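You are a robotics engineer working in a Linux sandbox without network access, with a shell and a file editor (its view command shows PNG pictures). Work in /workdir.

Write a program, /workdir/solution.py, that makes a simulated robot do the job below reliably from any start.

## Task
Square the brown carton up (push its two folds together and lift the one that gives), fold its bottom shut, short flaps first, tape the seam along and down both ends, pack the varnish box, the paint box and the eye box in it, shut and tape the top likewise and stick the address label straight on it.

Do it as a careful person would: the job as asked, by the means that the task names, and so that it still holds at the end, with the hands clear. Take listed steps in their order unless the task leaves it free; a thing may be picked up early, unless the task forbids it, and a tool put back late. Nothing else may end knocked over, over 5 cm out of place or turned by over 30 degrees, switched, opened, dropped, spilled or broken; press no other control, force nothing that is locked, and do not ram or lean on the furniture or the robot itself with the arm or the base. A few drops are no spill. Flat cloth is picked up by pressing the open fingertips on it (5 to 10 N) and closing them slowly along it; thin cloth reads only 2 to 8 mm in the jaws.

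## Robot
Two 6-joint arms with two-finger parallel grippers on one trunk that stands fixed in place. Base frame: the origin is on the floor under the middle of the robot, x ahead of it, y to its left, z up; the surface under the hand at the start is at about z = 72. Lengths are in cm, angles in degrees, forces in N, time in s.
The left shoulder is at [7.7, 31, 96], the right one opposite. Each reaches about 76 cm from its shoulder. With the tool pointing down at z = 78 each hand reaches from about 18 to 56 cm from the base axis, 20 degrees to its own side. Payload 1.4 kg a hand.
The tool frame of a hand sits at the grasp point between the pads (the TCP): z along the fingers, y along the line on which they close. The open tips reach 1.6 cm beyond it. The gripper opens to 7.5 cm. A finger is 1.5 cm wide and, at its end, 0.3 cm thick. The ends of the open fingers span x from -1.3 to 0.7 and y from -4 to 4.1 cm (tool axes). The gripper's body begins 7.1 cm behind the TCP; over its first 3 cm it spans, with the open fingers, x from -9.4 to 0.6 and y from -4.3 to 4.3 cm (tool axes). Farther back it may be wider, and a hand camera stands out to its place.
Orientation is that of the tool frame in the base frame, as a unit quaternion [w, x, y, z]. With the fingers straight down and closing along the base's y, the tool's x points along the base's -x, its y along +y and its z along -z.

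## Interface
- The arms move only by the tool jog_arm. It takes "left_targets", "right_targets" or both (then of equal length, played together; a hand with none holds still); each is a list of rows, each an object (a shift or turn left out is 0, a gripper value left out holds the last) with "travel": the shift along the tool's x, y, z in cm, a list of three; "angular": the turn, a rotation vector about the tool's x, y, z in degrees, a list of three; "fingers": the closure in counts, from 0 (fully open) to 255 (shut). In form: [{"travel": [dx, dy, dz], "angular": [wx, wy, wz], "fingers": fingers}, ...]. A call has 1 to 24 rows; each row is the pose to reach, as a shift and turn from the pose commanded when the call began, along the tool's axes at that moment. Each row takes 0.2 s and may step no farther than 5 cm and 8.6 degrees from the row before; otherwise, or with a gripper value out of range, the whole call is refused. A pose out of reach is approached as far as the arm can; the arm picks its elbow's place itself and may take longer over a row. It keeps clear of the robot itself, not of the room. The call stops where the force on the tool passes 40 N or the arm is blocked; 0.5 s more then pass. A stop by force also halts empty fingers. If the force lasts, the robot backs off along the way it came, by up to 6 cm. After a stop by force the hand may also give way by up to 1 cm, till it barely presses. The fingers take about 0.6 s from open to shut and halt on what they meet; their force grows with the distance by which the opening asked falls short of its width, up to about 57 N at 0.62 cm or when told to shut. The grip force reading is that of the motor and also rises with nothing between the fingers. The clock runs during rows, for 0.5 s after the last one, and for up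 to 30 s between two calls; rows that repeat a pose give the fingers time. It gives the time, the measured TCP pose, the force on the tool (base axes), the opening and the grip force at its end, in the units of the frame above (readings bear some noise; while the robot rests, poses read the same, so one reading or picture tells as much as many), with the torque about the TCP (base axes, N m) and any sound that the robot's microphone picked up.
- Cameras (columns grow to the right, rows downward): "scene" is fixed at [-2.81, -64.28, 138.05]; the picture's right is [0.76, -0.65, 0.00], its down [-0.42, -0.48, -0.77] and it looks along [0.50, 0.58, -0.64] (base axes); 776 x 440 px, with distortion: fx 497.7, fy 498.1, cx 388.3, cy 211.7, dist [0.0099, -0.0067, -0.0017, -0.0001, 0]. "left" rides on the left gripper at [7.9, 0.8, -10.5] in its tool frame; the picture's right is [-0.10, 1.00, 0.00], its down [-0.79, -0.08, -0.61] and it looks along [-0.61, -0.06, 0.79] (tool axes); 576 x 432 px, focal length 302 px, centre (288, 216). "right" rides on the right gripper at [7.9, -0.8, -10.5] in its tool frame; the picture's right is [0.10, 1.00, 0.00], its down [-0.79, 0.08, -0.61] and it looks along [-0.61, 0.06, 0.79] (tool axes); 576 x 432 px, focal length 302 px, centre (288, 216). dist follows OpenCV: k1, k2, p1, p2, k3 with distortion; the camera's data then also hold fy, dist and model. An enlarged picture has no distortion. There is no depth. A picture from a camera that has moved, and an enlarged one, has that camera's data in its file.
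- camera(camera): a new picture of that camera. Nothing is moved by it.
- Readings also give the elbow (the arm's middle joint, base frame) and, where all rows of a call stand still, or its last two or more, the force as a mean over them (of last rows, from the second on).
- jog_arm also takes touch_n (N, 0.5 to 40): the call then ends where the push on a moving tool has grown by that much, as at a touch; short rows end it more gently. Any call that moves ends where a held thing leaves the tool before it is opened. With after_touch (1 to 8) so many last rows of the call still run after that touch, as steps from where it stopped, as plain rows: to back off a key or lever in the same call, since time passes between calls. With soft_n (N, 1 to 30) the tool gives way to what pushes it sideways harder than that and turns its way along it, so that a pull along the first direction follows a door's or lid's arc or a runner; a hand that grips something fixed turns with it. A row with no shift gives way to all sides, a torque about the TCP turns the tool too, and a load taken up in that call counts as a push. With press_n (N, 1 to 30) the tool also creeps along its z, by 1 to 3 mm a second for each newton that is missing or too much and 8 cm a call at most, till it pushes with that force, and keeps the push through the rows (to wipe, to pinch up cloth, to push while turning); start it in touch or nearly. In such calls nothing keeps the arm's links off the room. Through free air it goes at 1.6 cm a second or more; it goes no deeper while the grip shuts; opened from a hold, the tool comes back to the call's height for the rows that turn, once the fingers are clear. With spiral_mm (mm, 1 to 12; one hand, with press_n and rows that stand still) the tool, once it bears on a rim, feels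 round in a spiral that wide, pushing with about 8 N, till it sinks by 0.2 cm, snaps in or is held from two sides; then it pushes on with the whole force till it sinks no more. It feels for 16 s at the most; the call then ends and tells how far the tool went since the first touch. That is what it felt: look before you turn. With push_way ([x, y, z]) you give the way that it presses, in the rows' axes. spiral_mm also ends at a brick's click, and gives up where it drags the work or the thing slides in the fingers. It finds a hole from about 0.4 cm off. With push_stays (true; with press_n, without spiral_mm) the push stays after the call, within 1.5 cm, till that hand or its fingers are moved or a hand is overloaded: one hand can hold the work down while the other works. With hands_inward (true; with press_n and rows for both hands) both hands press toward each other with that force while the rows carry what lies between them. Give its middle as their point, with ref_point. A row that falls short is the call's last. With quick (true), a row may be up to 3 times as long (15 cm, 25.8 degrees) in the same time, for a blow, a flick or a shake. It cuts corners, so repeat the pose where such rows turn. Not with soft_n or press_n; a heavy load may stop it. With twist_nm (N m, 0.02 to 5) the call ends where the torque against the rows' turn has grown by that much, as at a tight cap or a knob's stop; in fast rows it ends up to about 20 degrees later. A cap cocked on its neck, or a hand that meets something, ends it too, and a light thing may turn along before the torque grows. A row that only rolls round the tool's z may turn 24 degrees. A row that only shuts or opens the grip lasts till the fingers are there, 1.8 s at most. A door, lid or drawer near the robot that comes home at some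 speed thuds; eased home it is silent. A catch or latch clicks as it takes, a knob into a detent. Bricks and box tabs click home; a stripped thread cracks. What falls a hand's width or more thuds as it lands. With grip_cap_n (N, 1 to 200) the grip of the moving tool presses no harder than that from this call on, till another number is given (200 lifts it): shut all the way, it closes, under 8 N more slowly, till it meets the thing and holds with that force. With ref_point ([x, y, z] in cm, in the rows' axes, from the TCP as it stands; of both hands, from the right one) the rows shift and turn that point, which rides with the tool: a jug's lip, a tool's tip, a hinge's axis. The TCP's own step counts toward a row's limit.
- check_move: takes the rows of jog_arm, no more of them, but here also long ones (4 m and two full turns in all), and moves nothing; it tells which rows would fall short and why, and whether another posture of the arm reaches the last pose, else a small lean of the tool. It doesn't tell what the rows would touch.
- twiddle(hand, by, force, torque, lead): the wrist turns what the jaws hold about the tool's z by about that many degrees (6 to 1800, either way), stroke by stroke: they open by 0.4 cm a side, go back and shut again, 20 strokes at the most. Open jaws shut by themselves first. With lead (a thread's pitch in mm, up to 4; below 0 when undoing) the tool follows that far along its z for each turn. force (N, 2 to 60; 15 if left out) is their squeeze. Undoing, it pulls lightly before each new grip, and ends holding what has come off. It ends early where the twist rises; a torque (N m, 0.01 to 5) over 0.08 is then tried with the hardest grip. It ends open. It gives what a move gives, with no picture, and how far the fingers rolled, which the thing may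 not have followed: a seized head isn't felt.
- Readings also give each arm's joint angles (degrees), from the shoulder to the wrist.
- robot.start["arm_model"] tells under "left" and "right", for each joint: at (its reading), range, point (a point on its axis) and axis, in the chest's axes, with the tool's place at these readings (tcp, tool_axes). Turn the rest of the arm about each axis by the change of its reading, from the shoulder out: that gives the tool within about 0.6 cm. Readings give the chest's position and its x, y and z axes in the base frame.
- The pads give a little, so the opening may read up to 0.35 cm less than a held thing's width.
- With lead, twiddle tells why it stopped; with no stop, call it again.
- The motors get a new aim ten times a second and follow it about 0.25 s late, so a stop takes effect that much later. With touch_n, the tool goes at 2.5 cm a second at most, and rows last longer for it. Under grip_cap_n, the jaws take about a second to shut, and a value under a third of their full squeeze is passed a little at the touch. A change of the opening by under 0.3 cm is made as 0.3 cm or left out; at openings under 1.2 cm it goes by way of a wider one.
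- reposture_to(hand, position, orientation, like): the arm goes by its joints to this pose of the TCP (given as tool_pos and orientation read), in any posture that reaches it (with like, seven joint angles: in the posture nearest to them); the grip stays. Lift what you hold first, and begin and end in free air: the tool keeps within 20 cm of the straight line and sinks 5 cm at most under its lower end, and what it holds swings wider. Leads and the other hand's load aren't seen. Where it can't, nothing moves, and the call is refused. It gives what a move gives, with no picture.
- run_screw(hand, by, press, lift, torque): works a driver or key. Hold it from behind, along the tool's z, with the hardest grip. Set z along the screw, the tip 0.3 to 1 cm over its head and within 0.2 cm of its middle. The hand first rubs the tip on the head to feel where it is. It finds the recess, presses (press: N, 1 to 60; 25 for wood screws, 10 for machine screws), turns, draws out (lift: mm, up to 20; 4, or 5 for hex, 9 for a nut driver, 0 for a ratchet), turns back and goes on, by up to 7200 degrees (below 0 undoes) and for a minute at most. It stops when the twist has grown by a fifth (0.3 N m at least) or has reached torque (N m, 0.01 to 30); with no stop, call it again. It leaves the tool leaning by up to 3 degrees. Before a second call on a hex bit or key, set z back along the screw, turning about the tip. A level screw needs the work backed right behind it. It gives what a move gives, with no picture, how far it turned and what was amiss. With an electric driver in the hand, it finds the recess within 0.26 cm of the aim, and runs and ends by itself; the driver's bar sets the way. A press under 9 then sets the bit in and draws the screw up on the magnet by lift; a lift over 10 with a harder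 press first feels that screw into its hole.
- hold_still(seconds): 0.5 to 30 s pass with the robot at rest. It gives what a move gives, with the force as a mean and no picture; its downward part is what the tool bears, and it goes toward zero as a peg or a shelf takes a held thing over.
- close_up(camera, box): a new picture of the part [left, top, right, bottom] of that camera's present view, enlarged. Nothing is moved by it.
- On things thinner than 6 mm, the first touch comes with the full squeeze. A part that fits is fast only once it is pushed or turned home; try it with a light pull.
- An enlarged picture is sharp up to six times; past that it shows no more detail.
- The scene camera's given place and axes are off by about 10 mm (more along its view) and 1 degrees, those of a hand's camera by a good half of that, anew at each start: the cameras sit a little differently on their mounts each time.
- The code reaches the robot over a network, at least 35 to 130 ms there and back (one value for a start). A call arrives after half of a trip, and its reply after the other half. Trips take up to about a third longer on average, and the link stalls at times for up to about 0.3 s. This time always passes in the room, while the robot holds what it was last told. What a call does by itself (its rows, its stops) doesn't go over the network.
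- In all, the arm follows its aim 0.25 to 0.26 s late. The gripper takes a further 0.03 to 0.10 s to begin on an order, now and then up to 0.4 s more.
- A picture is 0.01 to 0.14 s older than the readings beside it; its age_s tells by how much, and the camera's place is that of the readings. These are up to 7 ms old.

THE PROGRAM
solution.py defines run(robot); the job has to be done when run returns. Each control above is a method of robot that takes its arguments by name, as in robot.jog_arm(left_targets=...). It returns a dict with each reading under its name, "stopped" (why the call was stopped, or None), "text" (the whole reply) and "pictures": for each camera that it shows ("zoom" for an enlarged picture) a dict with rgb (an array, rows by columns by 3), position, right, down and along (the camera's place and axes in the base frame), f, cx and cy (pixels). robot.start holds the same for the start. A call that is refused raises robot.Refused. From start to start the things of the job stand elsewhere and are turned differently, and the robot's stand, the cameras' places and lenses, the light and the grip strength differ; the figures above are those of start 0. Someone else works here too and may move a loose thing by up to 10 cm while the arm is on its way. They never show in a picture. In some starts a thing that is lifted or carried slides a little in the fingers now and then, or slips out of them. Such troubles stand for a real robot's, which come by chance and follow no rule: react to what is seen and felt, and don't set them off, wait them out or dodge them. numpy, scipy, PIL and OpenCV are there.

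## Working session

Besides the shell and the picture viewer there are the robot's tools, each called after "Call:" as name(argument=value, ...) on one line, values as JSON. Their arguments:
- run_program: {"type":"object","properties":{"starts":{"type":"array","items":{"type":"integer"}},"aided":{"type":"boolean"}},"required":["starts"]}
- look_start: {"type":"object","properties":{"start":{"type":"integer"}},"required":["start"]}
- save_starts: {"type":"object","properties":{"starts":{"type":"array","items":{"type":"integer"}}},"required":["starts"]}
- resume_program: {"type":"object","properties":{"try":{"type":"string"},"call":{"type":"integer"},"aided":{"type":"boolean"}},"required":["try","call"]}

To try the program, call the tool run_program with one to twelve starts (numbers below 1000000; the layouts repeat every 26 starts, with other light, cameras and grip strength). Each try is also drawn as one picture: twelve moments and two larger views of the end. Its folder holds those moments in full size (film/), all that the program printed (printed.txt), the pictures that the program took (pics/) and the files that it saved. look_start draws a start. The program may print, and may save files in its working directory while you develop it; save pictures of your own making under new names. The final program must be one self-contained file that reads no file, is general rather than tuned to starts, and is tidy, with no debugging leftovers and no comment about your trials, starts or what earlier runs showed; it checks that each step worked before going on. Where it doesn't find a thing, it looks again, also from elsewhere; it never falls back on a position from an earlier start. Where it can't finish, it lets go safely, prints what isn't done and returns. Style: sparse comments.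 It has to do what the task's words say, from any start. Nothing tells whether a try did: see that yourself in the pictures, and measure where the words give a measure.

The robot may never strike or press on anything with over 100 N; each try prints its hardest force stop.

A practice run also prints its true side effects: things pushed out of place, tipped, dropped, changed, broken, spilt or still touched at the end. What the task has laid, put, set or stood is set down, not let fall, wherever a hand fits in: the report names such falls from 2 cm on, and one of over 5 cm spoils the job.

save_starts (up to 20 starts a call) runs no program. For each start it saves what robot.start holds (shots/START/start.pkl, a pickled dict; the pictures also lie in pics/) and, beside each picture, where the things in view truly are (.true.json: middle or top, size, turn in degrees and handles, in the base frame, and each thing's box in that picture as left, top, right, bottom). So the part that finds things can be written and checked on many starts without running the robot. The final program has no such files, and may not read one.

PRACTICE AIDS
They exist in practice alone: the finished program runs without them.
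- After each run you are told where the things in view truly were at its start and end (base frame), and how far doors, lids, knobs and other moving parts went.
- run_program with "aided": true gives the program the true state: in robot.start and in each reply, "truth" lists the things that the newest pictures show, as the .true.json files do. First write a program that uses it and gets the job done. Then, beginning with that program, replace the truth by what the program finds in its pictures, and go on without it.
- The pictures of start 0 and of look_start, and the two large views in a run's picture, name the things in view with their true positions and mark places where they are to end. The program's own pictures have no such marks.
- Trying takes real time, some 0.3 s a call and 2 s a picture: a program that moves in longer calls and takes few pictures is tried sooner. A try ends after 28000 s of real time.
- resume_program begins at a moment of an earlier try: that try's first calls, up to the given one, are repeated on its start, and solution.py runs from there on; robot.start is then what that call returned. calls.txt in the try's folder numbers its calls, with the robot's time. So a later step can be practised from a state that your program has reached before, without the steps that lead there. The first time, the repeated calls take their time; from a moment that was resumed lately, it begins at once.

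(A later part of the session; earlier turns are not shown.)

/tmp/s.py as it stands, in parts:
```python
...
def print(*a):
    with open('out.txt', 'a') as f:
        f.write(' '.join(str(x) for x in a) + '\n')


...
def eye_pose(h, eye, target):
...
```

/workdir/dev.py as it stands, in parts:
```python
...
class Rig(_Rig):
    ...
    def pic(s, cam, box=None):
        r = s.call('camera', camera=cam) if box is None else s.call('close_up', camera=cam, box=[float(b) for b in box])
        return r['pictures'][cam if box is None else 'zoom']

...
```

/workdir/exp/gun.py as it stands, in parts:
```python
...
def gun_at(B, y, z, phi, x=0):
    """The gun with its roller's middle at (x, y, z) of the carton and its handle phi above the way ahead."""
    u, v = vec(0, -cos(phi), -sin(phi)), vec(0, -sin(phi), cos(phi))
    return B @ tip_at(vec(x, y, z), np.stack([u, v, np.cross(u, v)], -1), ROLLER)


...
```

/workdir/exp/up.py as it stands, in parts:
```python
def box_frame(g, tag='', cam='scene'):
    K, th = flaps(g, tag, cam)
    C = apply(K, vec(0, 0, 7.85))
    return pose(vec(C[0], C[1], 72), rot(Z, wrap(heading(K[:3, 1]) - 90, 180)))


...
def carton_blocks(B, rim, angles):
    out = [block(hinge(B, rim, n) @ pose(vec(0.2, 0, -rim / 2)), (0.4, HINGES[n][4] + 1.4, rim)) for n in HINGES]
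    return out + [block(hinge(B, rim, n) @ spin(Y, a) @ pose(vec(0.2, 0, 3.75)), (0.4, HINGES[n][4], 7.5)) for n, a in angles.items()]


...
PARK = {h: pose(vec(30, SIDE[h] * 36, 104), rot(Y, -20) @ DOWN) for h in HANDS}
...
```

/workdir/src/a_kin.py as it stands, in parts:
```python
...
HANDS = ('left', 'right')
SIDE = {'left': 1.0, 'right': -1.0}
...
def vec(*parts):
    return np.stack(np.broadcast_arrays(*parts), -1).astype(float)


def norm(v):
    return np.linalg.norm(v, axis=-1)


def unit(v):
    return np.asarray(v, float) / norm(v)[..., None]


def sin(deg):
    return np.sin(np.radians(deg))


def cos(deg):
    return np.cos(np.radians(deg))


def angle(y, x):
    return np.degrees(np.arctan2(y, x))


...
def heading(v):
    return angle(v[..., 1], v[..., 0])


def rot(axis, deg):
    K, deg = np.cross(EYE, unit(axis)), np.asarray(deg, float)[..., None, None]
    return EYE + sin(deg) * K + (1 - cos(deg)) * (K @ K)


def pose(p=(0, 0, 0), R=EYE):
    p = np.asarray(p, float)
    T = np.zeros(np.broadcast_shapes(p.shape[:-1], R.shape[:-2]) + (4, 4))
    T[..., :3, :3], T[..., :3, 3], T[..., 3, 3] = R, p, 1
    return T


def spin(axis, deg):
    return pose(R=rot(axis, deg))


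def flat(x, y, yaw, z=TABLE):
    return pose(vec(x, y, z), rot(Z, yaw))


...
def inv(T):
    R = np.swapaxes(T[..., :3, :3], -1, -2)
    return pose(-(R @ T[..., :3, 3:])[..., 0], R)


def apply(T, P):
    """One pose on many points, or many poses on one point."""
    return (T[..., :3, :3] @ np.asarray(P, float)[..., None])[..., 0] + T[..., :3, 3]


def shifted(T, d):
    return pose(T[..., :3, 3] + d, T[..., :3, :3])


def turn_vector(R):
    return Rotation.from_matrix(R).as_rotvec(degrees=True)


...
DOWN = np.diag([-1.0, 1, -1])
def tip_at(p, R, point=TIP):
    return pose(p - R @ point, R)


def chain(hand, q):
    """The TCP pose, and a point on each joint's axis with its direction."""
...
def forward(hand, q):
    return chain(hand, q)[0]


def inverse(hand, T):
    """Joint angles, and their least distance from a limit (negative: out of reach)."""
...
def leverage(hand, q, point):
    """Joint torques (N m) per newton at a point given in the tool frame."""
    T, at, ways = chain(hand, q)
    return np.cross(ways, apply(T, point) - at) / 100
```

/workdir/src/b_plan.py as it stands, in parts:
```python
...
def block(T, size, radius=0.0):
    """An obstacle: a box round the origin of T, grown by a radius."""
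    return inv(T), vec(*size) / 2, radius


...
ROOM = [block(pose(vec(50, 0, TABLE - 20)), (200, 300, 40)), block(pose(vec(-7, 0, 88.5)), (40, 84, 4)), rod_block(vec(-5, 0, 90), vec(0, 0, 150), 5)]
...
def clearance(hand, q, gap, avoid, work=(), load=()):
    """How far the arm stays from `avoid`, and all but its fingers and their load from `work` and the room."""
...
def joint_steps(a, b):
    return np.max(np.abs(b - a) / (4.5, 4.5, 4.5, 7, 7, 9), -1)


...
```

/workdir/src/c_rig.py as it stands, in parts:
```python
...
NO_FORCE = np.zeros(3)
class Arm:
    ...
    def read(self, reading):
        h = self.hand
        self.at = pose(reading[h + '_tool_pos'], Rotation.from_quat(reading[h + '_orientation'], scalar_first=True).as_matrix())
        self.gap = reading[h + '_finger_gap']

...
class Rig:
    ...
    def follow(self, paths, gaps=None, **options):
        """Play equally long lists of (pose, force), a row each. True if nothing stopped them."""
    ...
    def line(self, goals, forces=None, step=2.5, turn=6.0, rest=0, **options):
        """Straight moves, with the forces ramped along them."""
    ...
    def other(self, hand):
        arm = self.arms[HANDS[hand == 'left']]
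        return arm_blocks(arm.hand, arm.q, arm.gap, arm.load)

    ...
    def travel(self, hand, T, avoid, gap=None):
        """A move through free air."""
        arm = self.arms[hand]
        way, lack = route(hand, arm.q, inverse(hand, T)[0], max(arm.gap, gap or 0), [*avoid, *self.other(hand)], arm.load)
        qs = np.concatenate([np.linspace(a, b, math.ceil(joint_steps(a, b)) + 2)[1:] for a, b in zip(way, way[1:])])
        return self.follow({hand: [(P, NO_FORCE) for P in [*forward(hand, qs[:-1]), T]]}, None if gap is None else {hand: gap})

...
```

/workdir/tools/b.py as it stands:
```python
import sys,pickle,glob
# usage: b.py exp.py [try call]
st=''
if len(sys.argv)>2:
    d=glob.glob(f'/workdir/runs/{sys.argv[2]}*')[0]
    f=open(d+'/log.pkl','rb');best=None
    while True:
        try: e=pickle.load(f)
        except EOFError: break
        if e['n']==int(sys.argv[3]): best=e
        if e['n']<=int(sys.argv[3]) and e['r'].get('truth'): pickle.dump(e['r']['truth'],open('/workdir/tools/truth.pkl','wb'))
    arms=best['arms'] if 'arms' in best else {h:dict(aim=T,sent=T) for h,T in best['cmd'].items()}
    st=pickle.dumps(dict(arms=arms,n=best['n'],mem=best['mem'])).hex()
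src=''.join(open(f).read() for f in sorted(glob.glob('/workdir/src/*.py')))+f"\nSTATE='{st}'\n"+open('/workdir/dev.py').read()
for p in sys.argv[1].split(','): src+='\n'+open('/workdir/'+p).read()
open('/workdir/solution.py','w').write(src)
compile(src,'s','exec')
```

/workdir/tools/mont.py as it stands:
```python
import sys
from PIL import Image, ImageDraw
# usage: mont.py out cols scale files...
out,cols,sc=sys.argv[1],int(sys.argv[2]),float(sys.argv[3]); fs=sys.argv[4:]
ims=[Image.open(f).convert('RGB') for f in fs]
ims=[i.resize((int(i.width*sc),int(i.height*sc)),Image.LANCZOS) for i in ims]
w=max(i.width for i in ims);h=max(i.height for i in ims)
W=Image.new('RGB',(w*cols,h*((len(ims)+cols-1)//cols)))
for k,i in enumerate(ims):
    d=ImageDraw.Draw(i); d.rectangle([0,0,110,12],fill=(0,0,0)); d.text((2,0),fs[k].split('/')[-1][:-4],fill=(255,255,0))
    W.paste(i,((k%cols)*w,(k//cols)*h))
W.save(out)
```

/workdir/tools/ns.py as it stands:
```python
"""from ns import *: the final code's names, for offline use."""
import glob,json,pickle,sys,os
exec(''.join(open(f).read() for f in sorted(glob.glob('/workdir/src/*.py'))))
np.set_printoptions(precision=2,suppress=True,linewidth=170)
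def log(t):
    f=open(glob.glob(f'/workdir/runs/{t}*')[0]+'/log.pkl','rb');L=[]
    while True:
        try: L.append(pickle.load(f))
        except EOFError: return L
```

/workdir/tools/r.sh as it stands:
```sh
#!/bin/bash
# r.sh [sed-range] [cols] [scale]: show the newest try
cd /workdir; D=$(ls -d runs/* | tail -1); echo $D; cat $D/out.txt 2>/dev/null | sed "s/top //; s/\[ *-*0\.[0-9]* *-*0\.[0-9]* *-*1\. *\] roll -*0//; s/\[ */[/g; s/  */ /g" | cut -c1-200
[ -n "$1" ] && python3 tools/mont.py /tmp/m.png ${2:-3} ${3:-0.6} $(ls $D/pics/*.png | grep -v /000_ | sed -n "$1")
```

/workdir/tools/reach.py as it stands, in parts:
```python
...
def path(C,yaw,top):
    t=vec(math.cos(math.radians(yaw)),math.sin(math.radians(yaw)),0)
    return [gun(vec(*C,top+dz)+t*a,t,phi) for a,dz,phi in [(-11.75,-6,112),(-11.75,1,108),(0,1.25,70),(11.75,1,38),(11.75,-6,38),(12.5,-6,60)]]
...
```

View /tmp/m.png

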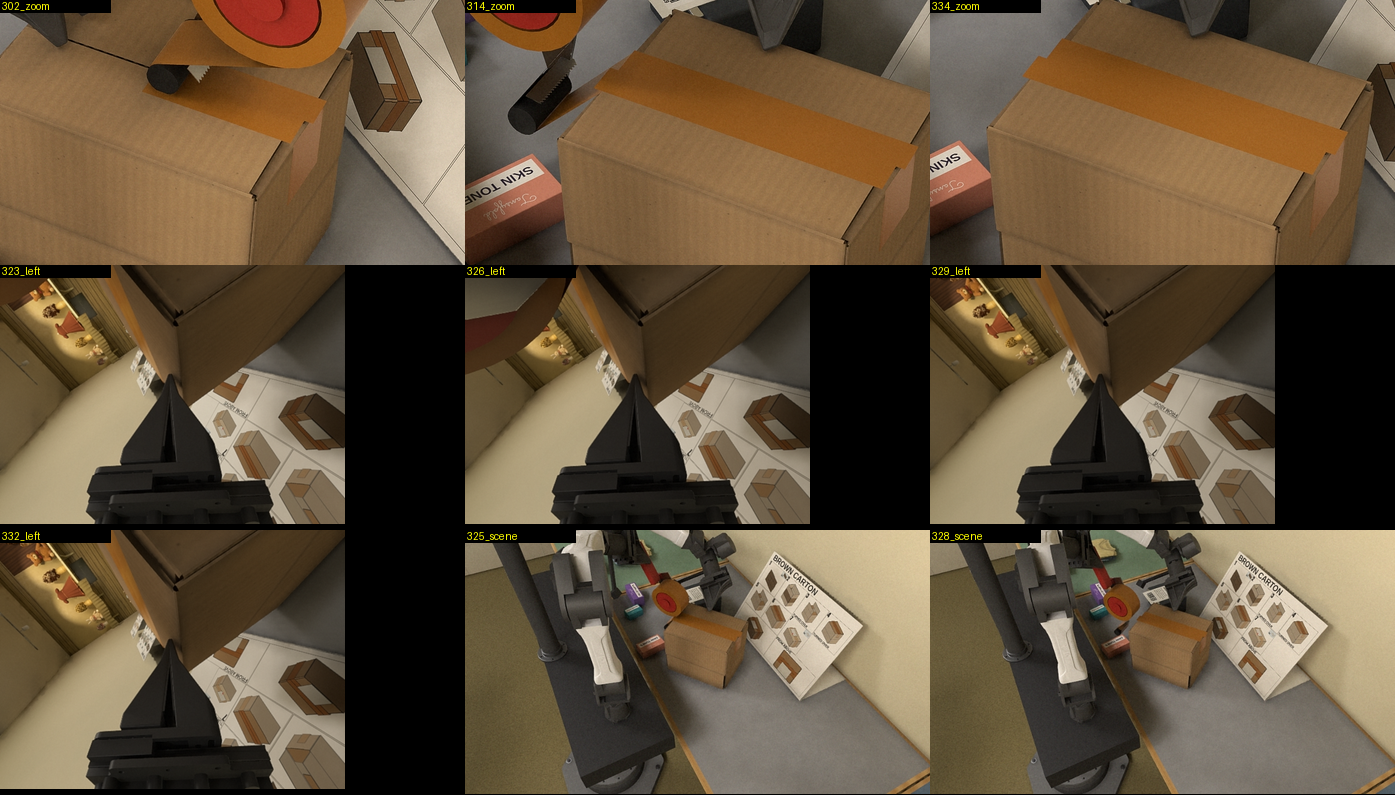

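```bash
cd /workdir
cp exp/e2.py exp/tape1.py
python3 - <<'E'
import sys; sys.path.insert(0,'tools')
from ns import *
B=flat(40.2,-15,36.3)
L=log('052')
p=L[-1]['arms']['right']['point']; H=L[-1]['mem']['grip']
for e in L:
    t=[t for t in e['r'].get('truth') or [] if 'gun' in t['name']]
    if e['n']>=237 and t and 'right_tool_pos' in e['r']:
        a=e['arms']['right']; G=a['at']@inv(H); Q=B[:3,:3].T
        print(e['n'],'read',apply(inv(B),apply(a['at'],p)).round(1),'phi %.0f'%angle(-G[2,0],-(Q@G[:3,0])[1]),'dC',(Q@(t[0]['centre']-G[:3,3])).round(1),'dH',(Q@(t[0]['handles'][0]-apply(G,vec(-9.33,-1.72,0)))).round(1),'F',(Q@a['force']).round(1))
E
cat > exp/e2.py <<'E'
@guarded
def run(g):
    B = box_frame(g, 'free')
    avoid = [block(flat(72, -22, 0, 85.3), (14, 42, 26.5))] + carton_blocks(B, 17.6, dict(near=90, far=90))
    g.line({'left': shifted(g.left.aim, 4 * Z)}, step=1.2)
    G = gun_at(B, -5, 27, 90) @ g.mem['grip']
    g.travel('left', PARK['left'], avoid)
    g.travel('right', shifted(G, -15 * Y), avoid)
    g.travel('left', eye_pose('left', apply(B, vec(2, 28, 24)), apply(B, vec(0, 10, 18))), avoid, gap=7.5)
    g.pic('left'); box_frame(g, 'free')
E
python3 tools/b.py exp/up.py,exp/gun.py,exp/e2.py 052 286 && python3 tools/dry.py 30
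```

```text
238 read [  0.1 -14.1  12.9] phi 95 dC [ 0.   0.  -0.2] dH [ 0.   0.1 -0.2] F [0. 0. 0.]
239 read [  0.2 -11.9  13. ] phi 95 dC [ 0.1 -0.4 -0.2] dH [-0.  -0.2 -0.1] F [0. 5. 0.]
241 read [  0.  -11.9  14.9] phi 96 dC [ 0.1 -0.3 -0.2] dH [ 0.  -0.2 -0.1] F [0.  5.  0.5]
242 read [ -0.1 -11.9  16.8] phi 95 dC [-0.  -0.3 -0.2] dH [-0.  -0.1 -0.2] F [0.  5.  0.5]
244 read [ -0.2 -12.3  17.6] phi 95 dC [ 0.1 -0.  -0.3] dH [-0.   0.  -0.2] F [0. 1. 0.]
245 read [ -0.3 -11.6  19.2] phi 95 dC [ 0.1  0.  -0.2] dH [-0.   0.  -0.2] F [0.  0.5 0. ]
247 read [ 0.1 -9.2 19.4] phi 96 dC [ 0.1  0.1 -0.2] dH [ 0.1  0.1 -0.1] F [ 0.   0.5 -1. ]
249 read [-0.3 -9.3 19.2] phi 96 dC [ 0.2  0.2 -0.1] dH [ 0.1  0.2 -0.1] F [ 0.   0.8 -8. ]
250 read [ 0.2 -8.1 19.1] phi 94 dC [0.3 0.2 0. ] dH [ 0.2  0.1 -0. ] F [ 0.   0.8 -8. ]
251 read [ 0.4 -4.9 19. ] phi 94 dC [0.3 0.4 0.1] dH [0.3 0.3 0.1] F [ 0.   0.8 -8. ]
252 read [ 0.1 -2.  19. ] phi 94 dC [0.4 0.6 0. ] dH [0.3 0.4 0.1] F [ 0.   0.8 -8. ]
256 read [ 0.1 -1.9 19. ] phi 94 dC [0.5 0.5 0. ] dH [0.3 0.4 0.1] F [ 0.   0.8 -8. ]
257 read [ 0.1 -1.9 19. ] phi 94 dC [0.5 0.5 0. ] dH [0.4 0.5 0.1] F [ 0.   0.8 -8. ]
258 read [-0.  -1.8 18.9] phi 94 dC [0.5 0.6 0.1] dH [0.3 0.5 0.2] F [ 0.   0.8 -8. ]
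260 read [-0.2  1.  18.8] phi 86 dC [0.7 0.9 0.2] dH [0.5 0.6 0.3] F [ 0.   0.8 -8. ]
261 read [-0.   3.8 19. ] phi 77 dC [0.8 1.3 0. ] dH [0.6 0.9 0.2] F [ 0.   0.8 -8. ]
262 read [ 0.5  4.6 19.5] phi 65 dC [ 0.6  1.3 -0.3] dH [0.5 0.9 0. ] F [ 0.   0.8 -8. ]
263 read [-0.  11.1 16.7] phi 60 dC [ 0.3  2.  -1.1] dH [ 0.5  1.3 -0.6] F [ 0.   0.8 -8. ]
264 read [-0.2 13.7 14.3] phi 56 dC [ 0.1  1.9 -1.4] dH [ 0.4  1.3 -0.9] F [ 0.   0.8 -8. ]
268 read [ 1.   8.6 17.7] phi 50 dC [-0.   1.9 -1.4] dH [ 0.2  1.3 -0.7] F [ 0.  0. -1.]
269 read [-0.2  9.2 18.7] phi 46 dC [-0.1  1.6 -1.6] dH [ 0.3  1.  -0.9] F [0. 0. 0.]
270 read [ 0.1 11.4 17.1] phi 46 dC [-0.2  1.5 -1.8] dH [ 0.2  0.9 -1.1] F [0. 0. 0.]
272 read [-0.2  8.4 19.1] phi 40 dC [-0.5  1.8 -2.2] dH [-0.   1.2 -1.2] F [-0. -5.  0.]
273 read [-0.3  8.6 15.1] phi 40 dC [-0.5  1.6 -2.1] dH [-0.   1.1 -1.2] F [-0.  -5.  -0.5]
274 read [ 0.2  8.9 13. ] phi 41 dC [-0.4  1.6 -2.1] dH [ 0.   1.  -1.2] F [-0.  -5.  -0.5]
277 read [ 1.8  9.9 12.8] phi 59 dC [ 0.2  2.3 -1.2] dH [ 0.3  1.5 -0.6] F [-0. -5.  0.]
280 read [-0.3 15.  10.6] phi 62 dC [ 0.2  2.1 -1.4] dH [ 0.4  1.3 -0.8] F [0. 0. 0.]
283 read [ 0.2 17.7 23.1] phi 70 dC [ 0.2  2.8 -1. ] dH [ 0.3  2.  -0.6] F [0. 0. 0.]
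HALT the right hand cannot reach [ 46. -24. 118.] [  2.  25.  28.  90.  67. -29.] [('run', 777), ('travel', 395), ('follow', 441)]
calls 3 rows 21
```

```bash
cd /workdir; cat > exp/e2.py <<'E'
@guarded
def run(g):
    B = box_frame(g, 'free')
    avoid = [block(flat(72, -22, 0, 85.3), (14, 42, 26.5)), block(flat(95, 0, 0, 100), (20, 300, 200))] + carton_blocks(B, 17.6, dict(near=90, far=90))
    g.line({'left': shifted(g.left.aim, 4 * Z)}, step=1.2)
    g.travel('left', pose(vec(35, 40, 100), rot(Y, -20) @ DOWN), avoid)
    g.travel('right', forward('right', vec(-30, 10, 90, 30, 90, 0)), avoid)
    g.travel('left', eye_pose('left', apply(B, vec(2, 28, 24)), apply(B, vec(0, 10, 18))), avoid, gap=7.5)
    g.pic('left')
    g.travel('left', pose(vec(35, 45, 100), rot(Y, -20) @ DOWN), avoid)
    g.pic('right')
    rng = np.random.default_rng(1)
    q = g.right.q
    n = 0
    while n < 110:
        p = np.clip(q + rng.normal(size=6) * (22, 14, 16, 22, 22, 28), (-75, -15, 50, -30, 35, -100), (50, 65, 140, 84, 145, 100))
        G = forward('right', p) @ inv(g.mem['grip'])
        if G[2, 0] > -0.35 or clearance('right', np.linspace(q, p, 6), 2.2, avoid + ROOM + g.other('right'), load=g.right.load).min() < 3:
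            continue
        g.follow({'right': [(P, NO_FORCE) for P in forward('right', np.linspace(q, p, math.ceil(joint_steps(q, p)) + 1)[[*range(1, math.ceil(joint_steps(q, p)) + 1), -1]])]})
        q, n = p, n + 1
E
python3 tools/b.py exp/up.py,exp/gun.py,exp/e2.py 052 286 && python3 tools/dry.py 30
```

```text
287 free C [ 40.2 -15.   84.6] hd 37 top [-0.  0. -1.] roll 0 th 87.5 Bb=90 Bf=90 Bl=93 Br=91
calls 119 rows 1098
```

Call:
resume_program(try="052_start30", call=286, aided=true)

```text
start 30: the program ran to its end; ended at 648 s after 119 calls; force stops 0; side effects: none; picture: runs/053_start30/film.png
truly, at the start (base frame, cm): brown carton middle [38.8, -14.5, 72.2], turned -90.0 degrees; varnish box middle [31.3, 28.8, 74.1], turned 90.0 degrees; brown carton inside top [34.3, -14.5, 79.8], turned -90.0 degrees; paint box middle [27.0, 3.2, 73.6], turned -145.0 degrees; eye box middle [27.3, 19.8, 73.4], turned -170.0 degrees; address label middle [50.3, 12.0, 79.5], turned -90.0 degrees; brown carton left wall middle [38.8, -11.5, 72.8], turned to 2.0 degrees (shut 90.0, open 0.0); brown carton left bottom flap middle [30.3, -11.5, 72.8], turned to 0.0 degrees (shut 90.0, open 0.0); brown carton front bottom flap middle [29.9, -14.5, 72.2], turned to 0.0 degrees (shut 90.0, open 0.0); brown carton left top flap middle [47.3, -11.5, 72.8], turned to 0.0 degrees (shut 90.0, open 0.0); brown carton front top flap middle [47.7, -14.5, 72.2], turned to 0.0 degrees (shut 90.0, open 0.0); label feeder middle [52.9, 12.0, 75.7], turned -90.0 degrees; brown carton back wall middle [38.8, -29.5, 73.1], turned to 178.0 degrees (shut 90.0, open 0.0); brown carton back bottom flap middle [29.9, -29.5, 73.1], turned to 0.0 degrees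 (shut 90.0, open 0.0); brown carton back top flap middle [47.7, -29.5, 73.1], turned to 0.0 degrees (shut 90.0, open 0.0); brown carton right wall middle [38.8, -32.5, 72.4], turned to 2.0 degrees (shut 90.0, open 0.0)
truly, at the end (base frame, cm): brown carton middle [34.9, -21.2, 84.6], turned -50.0 degrees; varnish box middle [31.3, 28.8, 74.1], turned 90.0 degrees; brown carton inside top [40.9, -16.3, 89.1], turned -50.0 degrees; paint box middle [26.3, -0.4, 73.6], turned -172.0 degrees; eye box middle [27.3, 19.8, 73.4], turned -170.0 degrees; address label middle [50.3, 12.0, 79.5], turned -90.0 degrees; folded yellow t-shirt middle [41.5, 59.5, 75.0], turned -89.0 degrees; folded blue t-shirt middle [40.7, 59.9, 73.0], turned -91.0 degrees; gift tray middle [20.3, 60.0, 73.7], turned -90.0 degrees
truly, parts that move: brown carton left wall turns from 90 (shut) to 0 (open) degrees: 2 at the start, 2 to 90 on the way, 90 at the end; brown carton left bottom flap turns from 90 (shut) to 0 (open) degrees: 0 at the start, 0 to 93.3 on the way, 93.2 at the end; brown carton front bottom flap turns from 90 (shut) to 0 (open) degrees: 0 at the start, 0 to 90.4 on the way, 50 at the end; brown carton left top flap turns from 90 (shut) to 0 (open) degrees: 0 at the start, -0.1 to 0 on the way, -0.1 at the end; brown carton front top flap turns from 90 (shut) to 0 (open) degrees: 0 at the start, -0.3 to 0.7 on the way, 0.7 at the end; brown carton back wall turns from 90 (shut) to 0 (open) degrees: 178 at the start, 87.6 to 178 on the way, 90 at the end; brown carton back bottom flap turns from 90 (shut) to 0 (open) degrees: 0 at the start, 0 to 90.4 on the way, 53.3 at the end; brown carton back top flap turns from 90 (shut) to 0 (open) degrees: 0 at the start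, -0.5 to 1.5 on the way, -0.5 at the end
```

```bash
cd /workdir; tools/r.sh | sed 's/\[\]$//'; D=$(ls -d runs/* | tail -1); python3 tools/mont.py /tmp/m.png 2 1 $(ls $D/pics/*left*.png | tail -1) $(ls $D/pics/*right*.png | tail -1)
```

```text
runs/053_start30
287 free C [41.7 -16.4 84.6] hd 39 th 92.4 Bb=90 Bf=50 Bl=93 Br=90
STOP 345 stopped in row 8 (right hand): the held thing left the tool; the commanded pose is now the measured one
```

View /tmp/m.png

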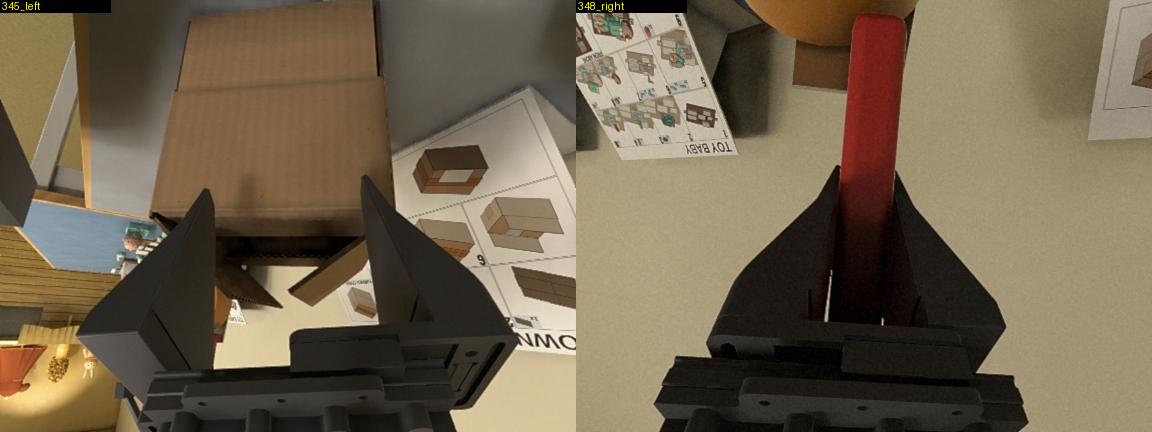

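```bash
cd /workdir; python3 - <<'E'
import sys; sys.path.insert(0,'tools')
from ns import *
L=log('053')
H=L[-1]['mem']['grip']
for e in L:
    t=[t for t in e['r'].get('truth') or [] if 'gun' in t['name']]
    if 'right_tool_pos' in e['r'] and (e['n']%6==0 or 340<e['n']<349):
        a=e['arms']['right']; T=a['at']
        print(e['n'],e['r']['right_finger_gap'],e['r']['right_gripper_force'],inverse('right',T)[0].round(), t and (apply(inv(T),t[0]['centre']).round(1),apply(inv(T),t[0]['handles'][0]).round(1),t[0]['centre']))
E
```

```text
288 2.16 58.1 [ 72.   6.  68.  61. 130.  11.] (array([6. , 1. , 5.1]), array([-1.2,  2.1, -1. ]), [28.9, 2.4, 109.3])
294 2.16 57.9 [-30.  10.  89.  31.  91.  -0.] (array([ 6. , -2.4,  5.6]), array([-1.1, -1. , -0.6]), [46.0, -56.2, 97.0])
300 2.16 58.2 [-28. -15.  78.  43. 146.  57.] (array([ 5.1, -1.1,  6.5]), array([-2.5, -0.2,  0.8]), [32.5, -61.2, 124.8])
306 2.16 57.8 [ -2.  -1.  57.  10. 139. -21.] (array([ 5.1, -3.6,  5.9]), array([-2.1, -2.3, -0.1]), [42.6, -53.0, 140.8])
312 2.16 57.6 [ 50. -15.  49.  49. 128.  -2.] (array([ 4.6, -0.4,  4.5]), array([-2.5,  0.9, -1.7]), [34.5, -17.4, 139.5])
318 2.16 58.5 [ 18. -13.  50.  39. 130. -10.] (array([ 4.5, -2.2,  4.8]), array([-2.7, -1. , -1.3]), [38.3, -37.2, 142.3])
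324 2.16 58.0 [-30. -15.  51.  45. 146.  45.] (array([ 4.4, -1.4,  6.6]), array([-3.1, -0.5,  0.8]), [23.8, -59.4, 141.6])
330 2.16 58.0 [-65. -16.  56.  69.  54.  -6.] (array([ 5.1, -3.3,  4.7]), array([-1.9, -1.6, -1.6]), [26.3, -52.4, 126.5])
336 2.16 57.9 [-56. -11.  48.  84.  57. -87.] (array([ 8.1, -3.8,  3.9]), array([ 0.8, -1.7, -1.9]), [26.7, -58.9, 131.5])
341 2.16 57.4 [-75.   4.  48.  67.  34. -50.] (array([ 6.8, -4. ,  4.2]), array([-0.2, -2.1, -1.9]), [27.6, -68.1, 124.4])
342 2.16 58.0 [-75. -10.  48.  63.  36. -24.] (array([ 5.7, -3.9,  4. ]), array([-1.3, -2. , -2.1]), [26.2, -57.1, 132.7])
343 2.16 57.7 [-50.  -9.  56.  32.  48. -26.] (array([ 5.6, -3.8,  4. ]), array([-1.6, -1.8, -2. ]), [38.3, -55.6, 141.0])
344 2.16 58.2 [-39.  12.  49.  39.  34.  -8.] (array([ 5.4, -2.2,  4. ]), array([-1.6, -0.2, -2. ]), [51.3, -47.4, 125.8])
345 0.0 44.5 [-68.   4.  52.  48.  36. -31.] []
346 0.0 44.5 [-75.  16.  51.   8.  55. -20.] []
347 0.0 44.4 [-56.  11.  64. -17.  67. -35.] []
348 0.0 44.3 [-41.  25.  52. -17.  69.   0.] []
354 0.0 44.5 [-42.  22.  48.  71.  84. -36.] (array([33.3, -5.5, 29.1]), array([ 39.7, -12.3,  27.3]), [26.8, -78.1, 74.9])
360 0.0 45.0 [-17.  24.  49.  24. 128.  55.] []
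366 0.0 44.2 [-66. -16.  64.  61. 106.   1.] []
372 0.0 44.4 [-75. -16.  50.  83. 142. -14.] []
378 0.0 44.8 [-75. -13.  64.  85. 149. -11.] []
384 0.0 44.3 [-58.  25.  57.  39.  53. -68.] (array([34.9, 26.2,  5.3]), array([42.2, 22.5,  0.5]), [26.8, -78.1, 74.9])
390 0.0 44.7 [-40. -16.  56.  78.  51. -55.] []
396 0.0 44.6 [-55.  19.  49.  60.  45. -59.] []
402 0.0 44.7 [-70.   8.  66.  56.  76.  83.] []
```

View /workdir/runs/053_start30/film.png

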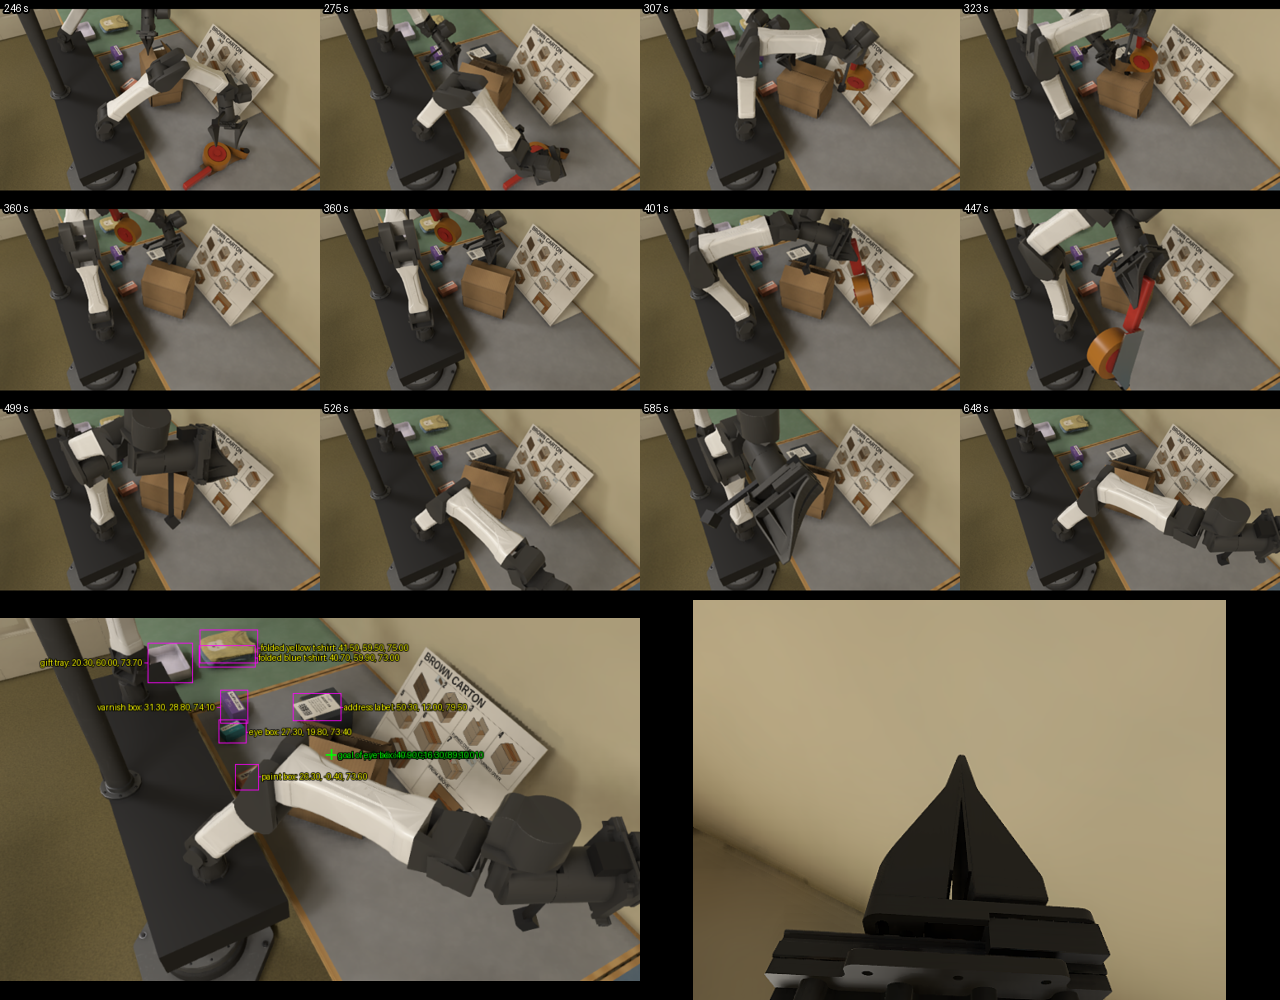

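```bash
cd /workdir
cat > /tmp/a.py <<'E'
import sys; sys.path.insert(0,'tools')
from ns import *
L=log('053')
H0=L[-1]['mem']['grip']
D=[];prev=None
for e in L:
    t=[t for t in e['r'].get('truth') or [] if 'gun' in t['name']]
    if 'right_tool_pos' in e['r'] and e['n']<345:
        a=e['arms']['right']; q=inverse('right',a['at'])[0]
        if t and (prev is None or np.abs(q-prev).max()>1):
            D.append((q,a['drag'],t[0]['centre'],t[0]['handles'][0],t[0]['tilt'],t[0]['yaw']))
        prev=q
Q=np.array([d[0] for d in D]);DR=np.array([d[1] for d in D]);C=np.array([d[2] for d in D]);HH=np.array([d[3] for d in D]);TI=np.array([d[4] for d in D]);YA=np.array([d[5] for d in D])
com=apply(inv(H0),vec(2.5,0,0))
TAU=np.array([leverage('right',q,com)@(-Z)*5.4 for q in Q])
def armtau(q):
    T,at,ways=chain('right',q)
    pts=[((at[1]+at[2])/2,1.3,2),((at[2]+at[3])/2,1.0,3),((at[3]+at[4])/2,0.45,4),(at[4],0.4,5),(apply(T,vec(-3,0,-10)),0.7,6)]
    tau=np.zeros(6)
    for p,m,n in pts: tau[:n]+=np.cross(ways[:n],p-at[:n])@(-Z)*m*9.81/100
    return tau
AT=np.array([armtau(q) for q in Q])
feats=dict(b=np.ones_like(Q),scale=(Q-Q.mean(0))/57.3,tau=TAU+AT,sign=np.tanh((TAU+AT)*10),drag=DR,s1=sin(Q),c1=cos(Q),s2=sin(2*Q),c2=cos(2*Q))
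def fit(names,base=False,show=True):
    def res(x):
        dq=sum((feats[n]*x[12+6*i:18+6*i] for i,n in enumerate(names)),0*Q)
        Hd=pose(x[:3],Rotation.from_rotvec(x[3:6],degrees=True).as_matrix())
        Bd=pose(x[6:9],Rotation.from_rotvec(x[9:12],degrees=True).as_matrix())
        G=Bd@forward('right',Q+dq)@inv(H0)@Hd
        return np.concatenate([(G[:,:3,3]-C).ravel(),(apply(G,vec(-9.33,-1.72,0))-HH).ravel(),(np.degrees(np.arccos(G[:,2,2]))-TI)*0.15,sin(heading(G[:,:3,0])-YA)*norm(G[:,:2,0])*8,x[:6]*0.01,x[6:12]*(0.02 if base else 10),x[12:]*0.02])
    r=least_squares(res,np.zeros(12+6*len(names)))
    n=len(Q)
    print(names,base,'rms %.2f %.2f'%(np.sqrt((r.fun[:6*n]**2).mean()),np.sqrt((r.fun[6*n:8*n]**2).mean())))
    if show:
        print('  H',r.x[:6],'B',r.x[6:12])
        for i,nm in enumerate(names): print('  ',nm,r.x[12+6*i:18+6*i])
    return r
print(len(Q))
fit([]);fit(['b']);fit(['b','scale']);fit(['b','tau']);fit(['b','s1','c1'])
for extra in ('tau','sign','drag'): fit(['b','scale',extra],show=False)
fit(['b','scale','tau','sign','drag'])
fit(['b','s1','c1','tau','sign','drag'],True)
E
python3 /tmp/a.py
```

```text
51
[] False rms 0.74 0.21
  H [ 0.72 -0.42 -1.93  2.86  4.03 -3.69] B [-0.14 -0.17  0.41  0.08 -0.64 -0.12]
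['b'] False rms 0.34 0.08
  H [ 1.21 -0.23 -0.85  1.89  1.46 -2.35] B [-0.27  0.01  0.01  0.01 -0.66 -0.14]
   b [-1.12  0.13  0.48 -4.74 -1.71  0.77]
['b', 'scale'] False rms 0.30 0.15
  H [ 1.21 -0.14 -0.66  1.83  1.33 -2.31] B [-0.13 -0.03  0.01  0.11 -0.36 -0.07]
   b [-1.28 -0.41  0.06 -4.1  -1.6   0.75]
   scale [ 2.08  1.36  1.14  0.32  1.08 -0.38]
['b', 'tau'] False rms 0.32 0.10
  H [ 1.39 -0.23 -0.83  1.7   1.22 -2.33] B [-0.26  0.01  0.    0.01 -0.65 -0.14]
   b [-0.99  0.07 -1.48 -4.33 -1.39  0.73]
   tau [-0.    0.03  0.22 -0.08  0.23  1.75]
['b', 's1', 'c1'] False rms 0.30 0.16
  H [ 1.24 -0.17 -0.67  1.95  1.39 -2.41] B [-0.12 -0.03  0.01  0.12 -0.36 -0.07]
   b [-0.68 -6.7   0.29 -4.04 -1.53  0.79]
   s1 [ 2.45  1.24  0.39  0.34 -0.15 -0.05]
   c1 [ 0.43  6.56 -1.38 -0.26 -1.16 -0.19]
['b', 'scale', 'tau'] False rms 0.29 0.16
['b', 'scale', 'sign'] False rms 0.30 0.15
['b', 'scale', 'drag'] False rms 0.30 0.15
['b', 'scale', 'tau', 'sign', 'drag'] False rms 0.29 0.16
  H [ 1.33 -0.09 -0.62  1.79  1.17 -2.04] B [-0.12 -0.03  0.01  0.11 -0.34 -0.07]
   b [-1.31  0.33 -2.19 -2.12 -1.69  0.68]
   scale [ 2.27  3.32 -0.16  1.3   1.38  0.13]
   tau [ 0.   -0.2   0.65  0.12  0.31  0.23]
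   sign [ 0.    0.33 -2.19 -2.12  0.12  0.48]
   drag [-0.16 -0.13  0.   -0.16 -0.11 -0.04]
['b', 's1', 'c1', 'tau', 'sign', 'drag'] True rms 0.11 0.06
  H [ 1.52 -0.15 -1.11  1.42  1.51 -1.96] B [ 0.88  0.38  0.24  0.18 -1.4  -0.25]
   b [-0.76 -0.45 -0.43 -2.58 -2.27  0.61]
   s1 [0.51 0.23 1.39 0.16 0.53 0.02]
   c1 [ 0.46  1.27  0.06  0.71 -0.65 -0.02]
   tau [-0.    0.06 -0.04  0.26  0.53  0.41]
   sign [-0.   -0.45 -0.43 -2.58  0.11 -0.06]
   drag [-0.14 -0.01  0.01 -0.02 -0.01 -0.03]
```

```bash
cd /workdir; sed -i '/^fit(/d;/^for extra/d' /tmp/a.py; cat >> /tmp/a.py <<'E'
feats['tau']=TAU+AT
for names in (['b'],['b','scale'],['b','tau'],['b','drag'],['b','tau','drag'],['b','scale','tau','drag'],['b','s2','c2','tau','drag']): fit(names,True)
print(np.abs(feats['tau']).mean(0),feats['tau'].std(0))
E
python3 /tmp/a.py
```

```text
51
['b'] True rms 0.18 0.07
  H [ 1.37 -0.12 -1.1   1.57  1.54 -1.83] B [ 0.23  0.67  0.18  0.28 -1.19 -0.35]
   b [-0.54  1.06 -0.28 -4.29 -2.02  0.6 ]
['b', 'scale'] True rms 0.13 0.06
  H [ 1.46 -0.19 -1.06  1.36  1.43 -1.99] B [ 1.16  0.39  0.04  0.19 -1.52 -0.15]
   b [-0.8   0.83 -0.45 -3.71 -1.78  0.61]
   scale [ 0.43  0.72  0.43 -0.67  0.33 -0.15]
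['b', 'tau'] True rms 0.13 0.06
  H [ 1.56 -0.11 -1.14  1.51  1.39 -1.83] B [ 0.48  0.36  0.21  0.14 -1.32 -0.25]
   b [-0.54  0.47 -0.67 -5.52 -1.83  0.6 ]
   tau [-0.    0.04  0.12  0.47  0.44  0.64]
['b', 'drag'] True rms 0.16 0.07
  H [ 1.33 -0.11 -1.1   1.53  1.55 -1.85] B [ 0.42  0.57  0.11  0.24 -1.28 -0.3 ]
   b [-0.58  1.17 -0.37 -4.17 -1.95  0.6 ]
   drag [-0.05  0.06  0.07 -0.08  0.22  0.05]
['b', 'tau', 'drag'] True rms 0.13 0.06
  H [ 1.52 -0.12 -1.15  1.51  1.45 -1.88] B [ 0.5   0.32  0.16  0.13 -1.34 -0.23]
   b [-0.55  0.65 -0.89 -5.14 -1.78  0.61]
   tau [0.   0.04 0.12 0.39 0.54 0.48]
   drag [-0.06  0.01  0.02 -0.06  0.13 -0.03]
['b', 'scale', 'tau', 'drag'] True rms 0.11 0.06
  H [ 1.51 -0.16 -1.06  1.36  1.38 -1.94] B [ 1.05  0.32  0.21  0.15 -1.47 -0.17]
   b [-0.76  0.02  0.64 -4.8  -1.81  0.6 ]
   scale [ 0.48 -0.12  0.22 -0.45  0.49 -0.19]
   tau [-0.    0.08 -0.04  0.23  0.63  0.3 ]
   drag [-0.11  0.    0.03 -0.   -0.02 -0.  ]
['b', 's2', 'c2', 'tau', 'drag'] True rms 0.12 0.05
  H [ 1.54 -0.13 -1.15  1.4   1.55 -1.83] B [ 0.67  0.4   0.19  0.16 -1.41 -0.2 ]
   b [-0.6   0.79 -0.68 -4.51 -1.75  0.58]
   s2 [ 0.07  0.1   0.16  0.17 -0.3   0.42]
   c2 [ 0.15  0.02 -0.51  0.28 -0.05  0.28]
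   tau [ 0.    0.04 -0.01  0.25  0.59  1.11]
   drag [-0.1   0.01  0.01 -0.03  0.05 -0.02]
[0.   5.24 6.29 2.45 0.26 0.33] [0.   2.53 1.23 0.51 0.33 0.37]
```

```bash
cd /workdir; python3 - <<'E'
import sys; sys.path.insert(0,'tools')
from ns import *
L=log('053')
for h in HANDS:
  d=[];P=[]
  for e in L:
    r=e['r']
    if 'right_tool_pos' in r:
        q=np.delete(r[h+'_joint angles'],2); T=e['arms'][h]['at']
        d.append(np.r_[forward(h,q)[:3,3]-T[:3,3],turn_vector(forward(h,q)[:3,:3]@T[:3,:3].T)])
  d=np.array(d);print(h,d.mean(0),d.std(0))
print(r['chest position'],r['chest axes'])
for s in (0,1,2,4,9):
    st=pickle.load(open(f'shots/{s}/start.pkl','rb'))
    print(s,st['chest position'],st['chest axes'][0],st['left_tool_pos'],st['right_tool_pos'])
    for h in HANDS:
        q=np.delete(st[h+'_joint angles'],2); print('   ',forward(h,q)[:3,3]-st[h+'_tool_pos'],q)
print(st['arm_model']['right'])
E
```

```text
left [-0.01 -0.01 -0.01 -0.05 -0.03  0.02] [0.02 0.02 0.02 0.06 0.06 0.06]
right [-0.    0.    0.01  0.   -0.01 -0.  ] [0.02 0.03 0.03 0.07 0.06 0.06]
[0.01, -0.01, 96.0] [[1.0, 0.0, 0.0], [0.0, 1.0, 0.0], [0.0, 0.0, 1.0]]
0 [-0.0, 0.01, 96.0] [1.0, -0.0004, 0.0] [27.46, 44.45, 100.88] [30.15, -14.61, 100.06]
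    [-0.03  0.01 -0.05] [-29.1   5.3  92.6  81.9  90.3 -28.8]
    [0.01 0.03 0.02] [28.6 11.4 87.2 81.1 90.4 28.3]
1 [0.01, 0.01, 96.0] [1.0, -0.0004, 0.0] [31.5, 10.77, 93.62] [39.29, -24.24, 93.51]
    [-0.02  0.01 -0.02] [32.5 18.6 92.9 68.2 89.4 32.2]
    [ 0.    0.02 -0.  ] [ 8.5 24.5 84.9 70.4 89.5  8.5]
2 [-0.01, -0.0, 95.98] [1.0, -0.0004, 0.0] [28.27, 43.32, 98.76] [27.89, -18.59, 102.05]
    [-0.03  0.02 -0.  ] [-26.5   5.5  97.1  77.3  90.2 -26.4]
    [ 0.02  0.02 -0.  ] [23.8  3.7 91.5 84.7 90.5 23.6]
4 [0.0, 0.01, 96.03] [1.0, -0.0004, 0.0] [29.86, 15.18, 97.85] [35.18, -17.13, 93.59]
    [ 0.01 -0.   -0.02] [27.9  9.9 94.1 75.6 90.4 27.7]
    [0.01 0.04 0.01] [20.8 20.8 90.1 70.1 89.5 20.7]
9 [0.0, -0.0, 96.01] [1.0, -0.0004, 0.0] [28.72, 16.96, 98.6] [31.24, -11.59, 95.82]
    [0.01 0.   0.  ] [25.4  6.  96.9 76.8 89.5 25.3]
    [ 0.   -0.01 -0.03] [31.6 16.7 90.4 72.6 89.5 31.5]
{'at': [31.61, 16.67, 0.0, 90.36, 72.57, 89.45, 31.5], 'range': [[-148.0, 173.0], [-88.0, 118.0], [0.0, 0.0], [2.0, 175.0], [-88.0, 88.0], [2.0, 178.0], [-118.0, 118.0]], 'point': [[6.0, -30.0, -4.09], [7.7, -28.95, 0.0], [7.7, -28.95, 0.0], [14.15, -24.98, 25.29], [35.6, -11.78, 23.85], [39.01, -9.68, 16.48], [35.64, -11.71, 12.92]], 'axis': [[0.0, 0.0, 1.0], [-0.5242, 0.8516, 0.0], [0.0, 0.0, 0.0], [-0.5242, 0.8516, 0.0], [-0.5242, 0.8516, 0.0], [-0.8516, -0.5242, -0.0068], [0.0008, 0.0117, -0.9999]], 'slides': [False, False, False, False, False, False, False], 'tcp': [31.25, -11.57, -0.18], 'tool_axes': [[-1.0, -0.0021, -0.0008], [-0.0021, 0.9999, 0.0117], [0.0008, 0.0117, -0.9999]]}
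```

```bash
cd /workdir
cat >> exp/up.py <<'E'


HEEL = vec(-9.4, 0, -6.9)
POINT = vec(-1.25, 0, 1.6)


def palms(B, rim, hand, x, y, z, lean=0):
    """The closed hand with fingertip and heel level, along the carton; (x, y, z) is midway between them."""
    d = unit(POINT - HEEL)
    R = rot(Z, 90 - 90 * SIDE[hand]) @ rot(X, lean) @ np.stack([np.cross(Y, d) * 0 + Y, -d, np.cross(Y, -d)])
    return B @ tip_at(vec(x, y, rim + z), R, (POINT + HEEL) / 2)
E
cat > /tmp/a.py <<'E'
import sys,time; sys.path.insert(0,'tools')
from ns import *
import builtins
exec(open('exp/up.py').read())
T=palms(flat(0,0,0),0,'left',0,0,0); print(T, apply(T,POINT),apply(T,HEEL))
for rim in (17.6,):
  for cx,cy in ((40,-8),(40,-18),(40,-26),(46,-12),(46,-20)):
    for hand in HANDS:
      for flip in HANDS:
        row=[]
        for hd in (-30,-15,0,15,30,45,60):
            B=flat(cx,cy,hd)
            best=max(inverse(hand,np.array([palms(B@spin(Z,yw),rim,flip,0,0,z) for z in (7,0)]))[1].min() for yw in (-10,0,10))
            row.append('%d:%.0f'%(hd,best))
        print(cx,cy,hand,'from',flip,' '.join(row))
E
python3 /tmp/a.py
```

```text
[[ 0.    1.    0.    0.  ]
 [-0.69  0.   -0.72 -5.6 ]
 [-0.72  0.    0.69 69.99]
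 [ 0.    0.    0.    1.  ]] [ 0.   -5.89 72.  ] [ 0.    5.89 72.  ]
40 -8 left from left -30:-45 -15:-44 0:-43 15:-42 30:-41 45:-41 60:-41
40 -8 left from right -30:-58 -15:-82 0:-101 15:-115 30:-124 45:-127 60:-120
40 -8 right from left -30:-81 -15:-78 0:-77 15:-80 30:-81 45:-77 60:-72
40 -8 right from right -30:-66 -15:-67 0:-71 15:-75 30:-80 45:-82 60:-77
40 -18 left from left -30:-23 -15:-19 0:-20 15:-21 30:-21 45:-21 60:-20
40 -18 left from right -30:-125 -15:-148 0:-166 15:-178 30:-186 45:-184 60:-175
40 -18 right from left -30:-92 -15:-95 0:-96 15:-94 30:-89 45:-84 60:-79
40 -18 right from right -30:-78 -15:-81 0:-86 15:-91 30:-95 45:-96 60:-94
40 -26 left from left -30:-63 -15:-40 0:-25 15:-17 30:-17 45:-17 60:-23
40 -26 left from right -30:-182 -15:-204 0:-221 15:-232 30:-238 45:-233 60:-223
40 -26 right from left -30:-101 -15:-102 0:-99 15:-95 30:-89 45:-84 60:-82
40 -26 right from right -30:-85 -15:-90 0:-95 15:-100 30:-101 45:-100 60:-99
46 -12 left from left -30:-34 -15:-23 0:-21 15:-23 30:-23 45:-23 60:-23
46 -12 left from right -30:-104 -15:-130 0:-151 15:-166 30:-176 45:-181 60:-175
46 -12 right from left -30:-78 -15:-73 0:-69 15:-69 30:-70 45:-66 60:-62
46 -12 right from right -30:-59 -15:-61 0:-65 15:-69 30:-67 45:-69 60:-72
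46 -20 left from left -30:-67 -15:-40 0:-21 15:-9 30:-6 45:-6 60:-8
46 -20 left from right -30:-158 -15:-183 0:-202 15:-216 30:-224 45:-225 60:-217
46 -20 right from left -30:-76 -15:-75 0:-78 15:-78 30:-74 45:-69 60:-66
46 -20 right from right -30:-66 -15:-70 0:-75 15:-79 30:-77 45:-75 60:-77
```

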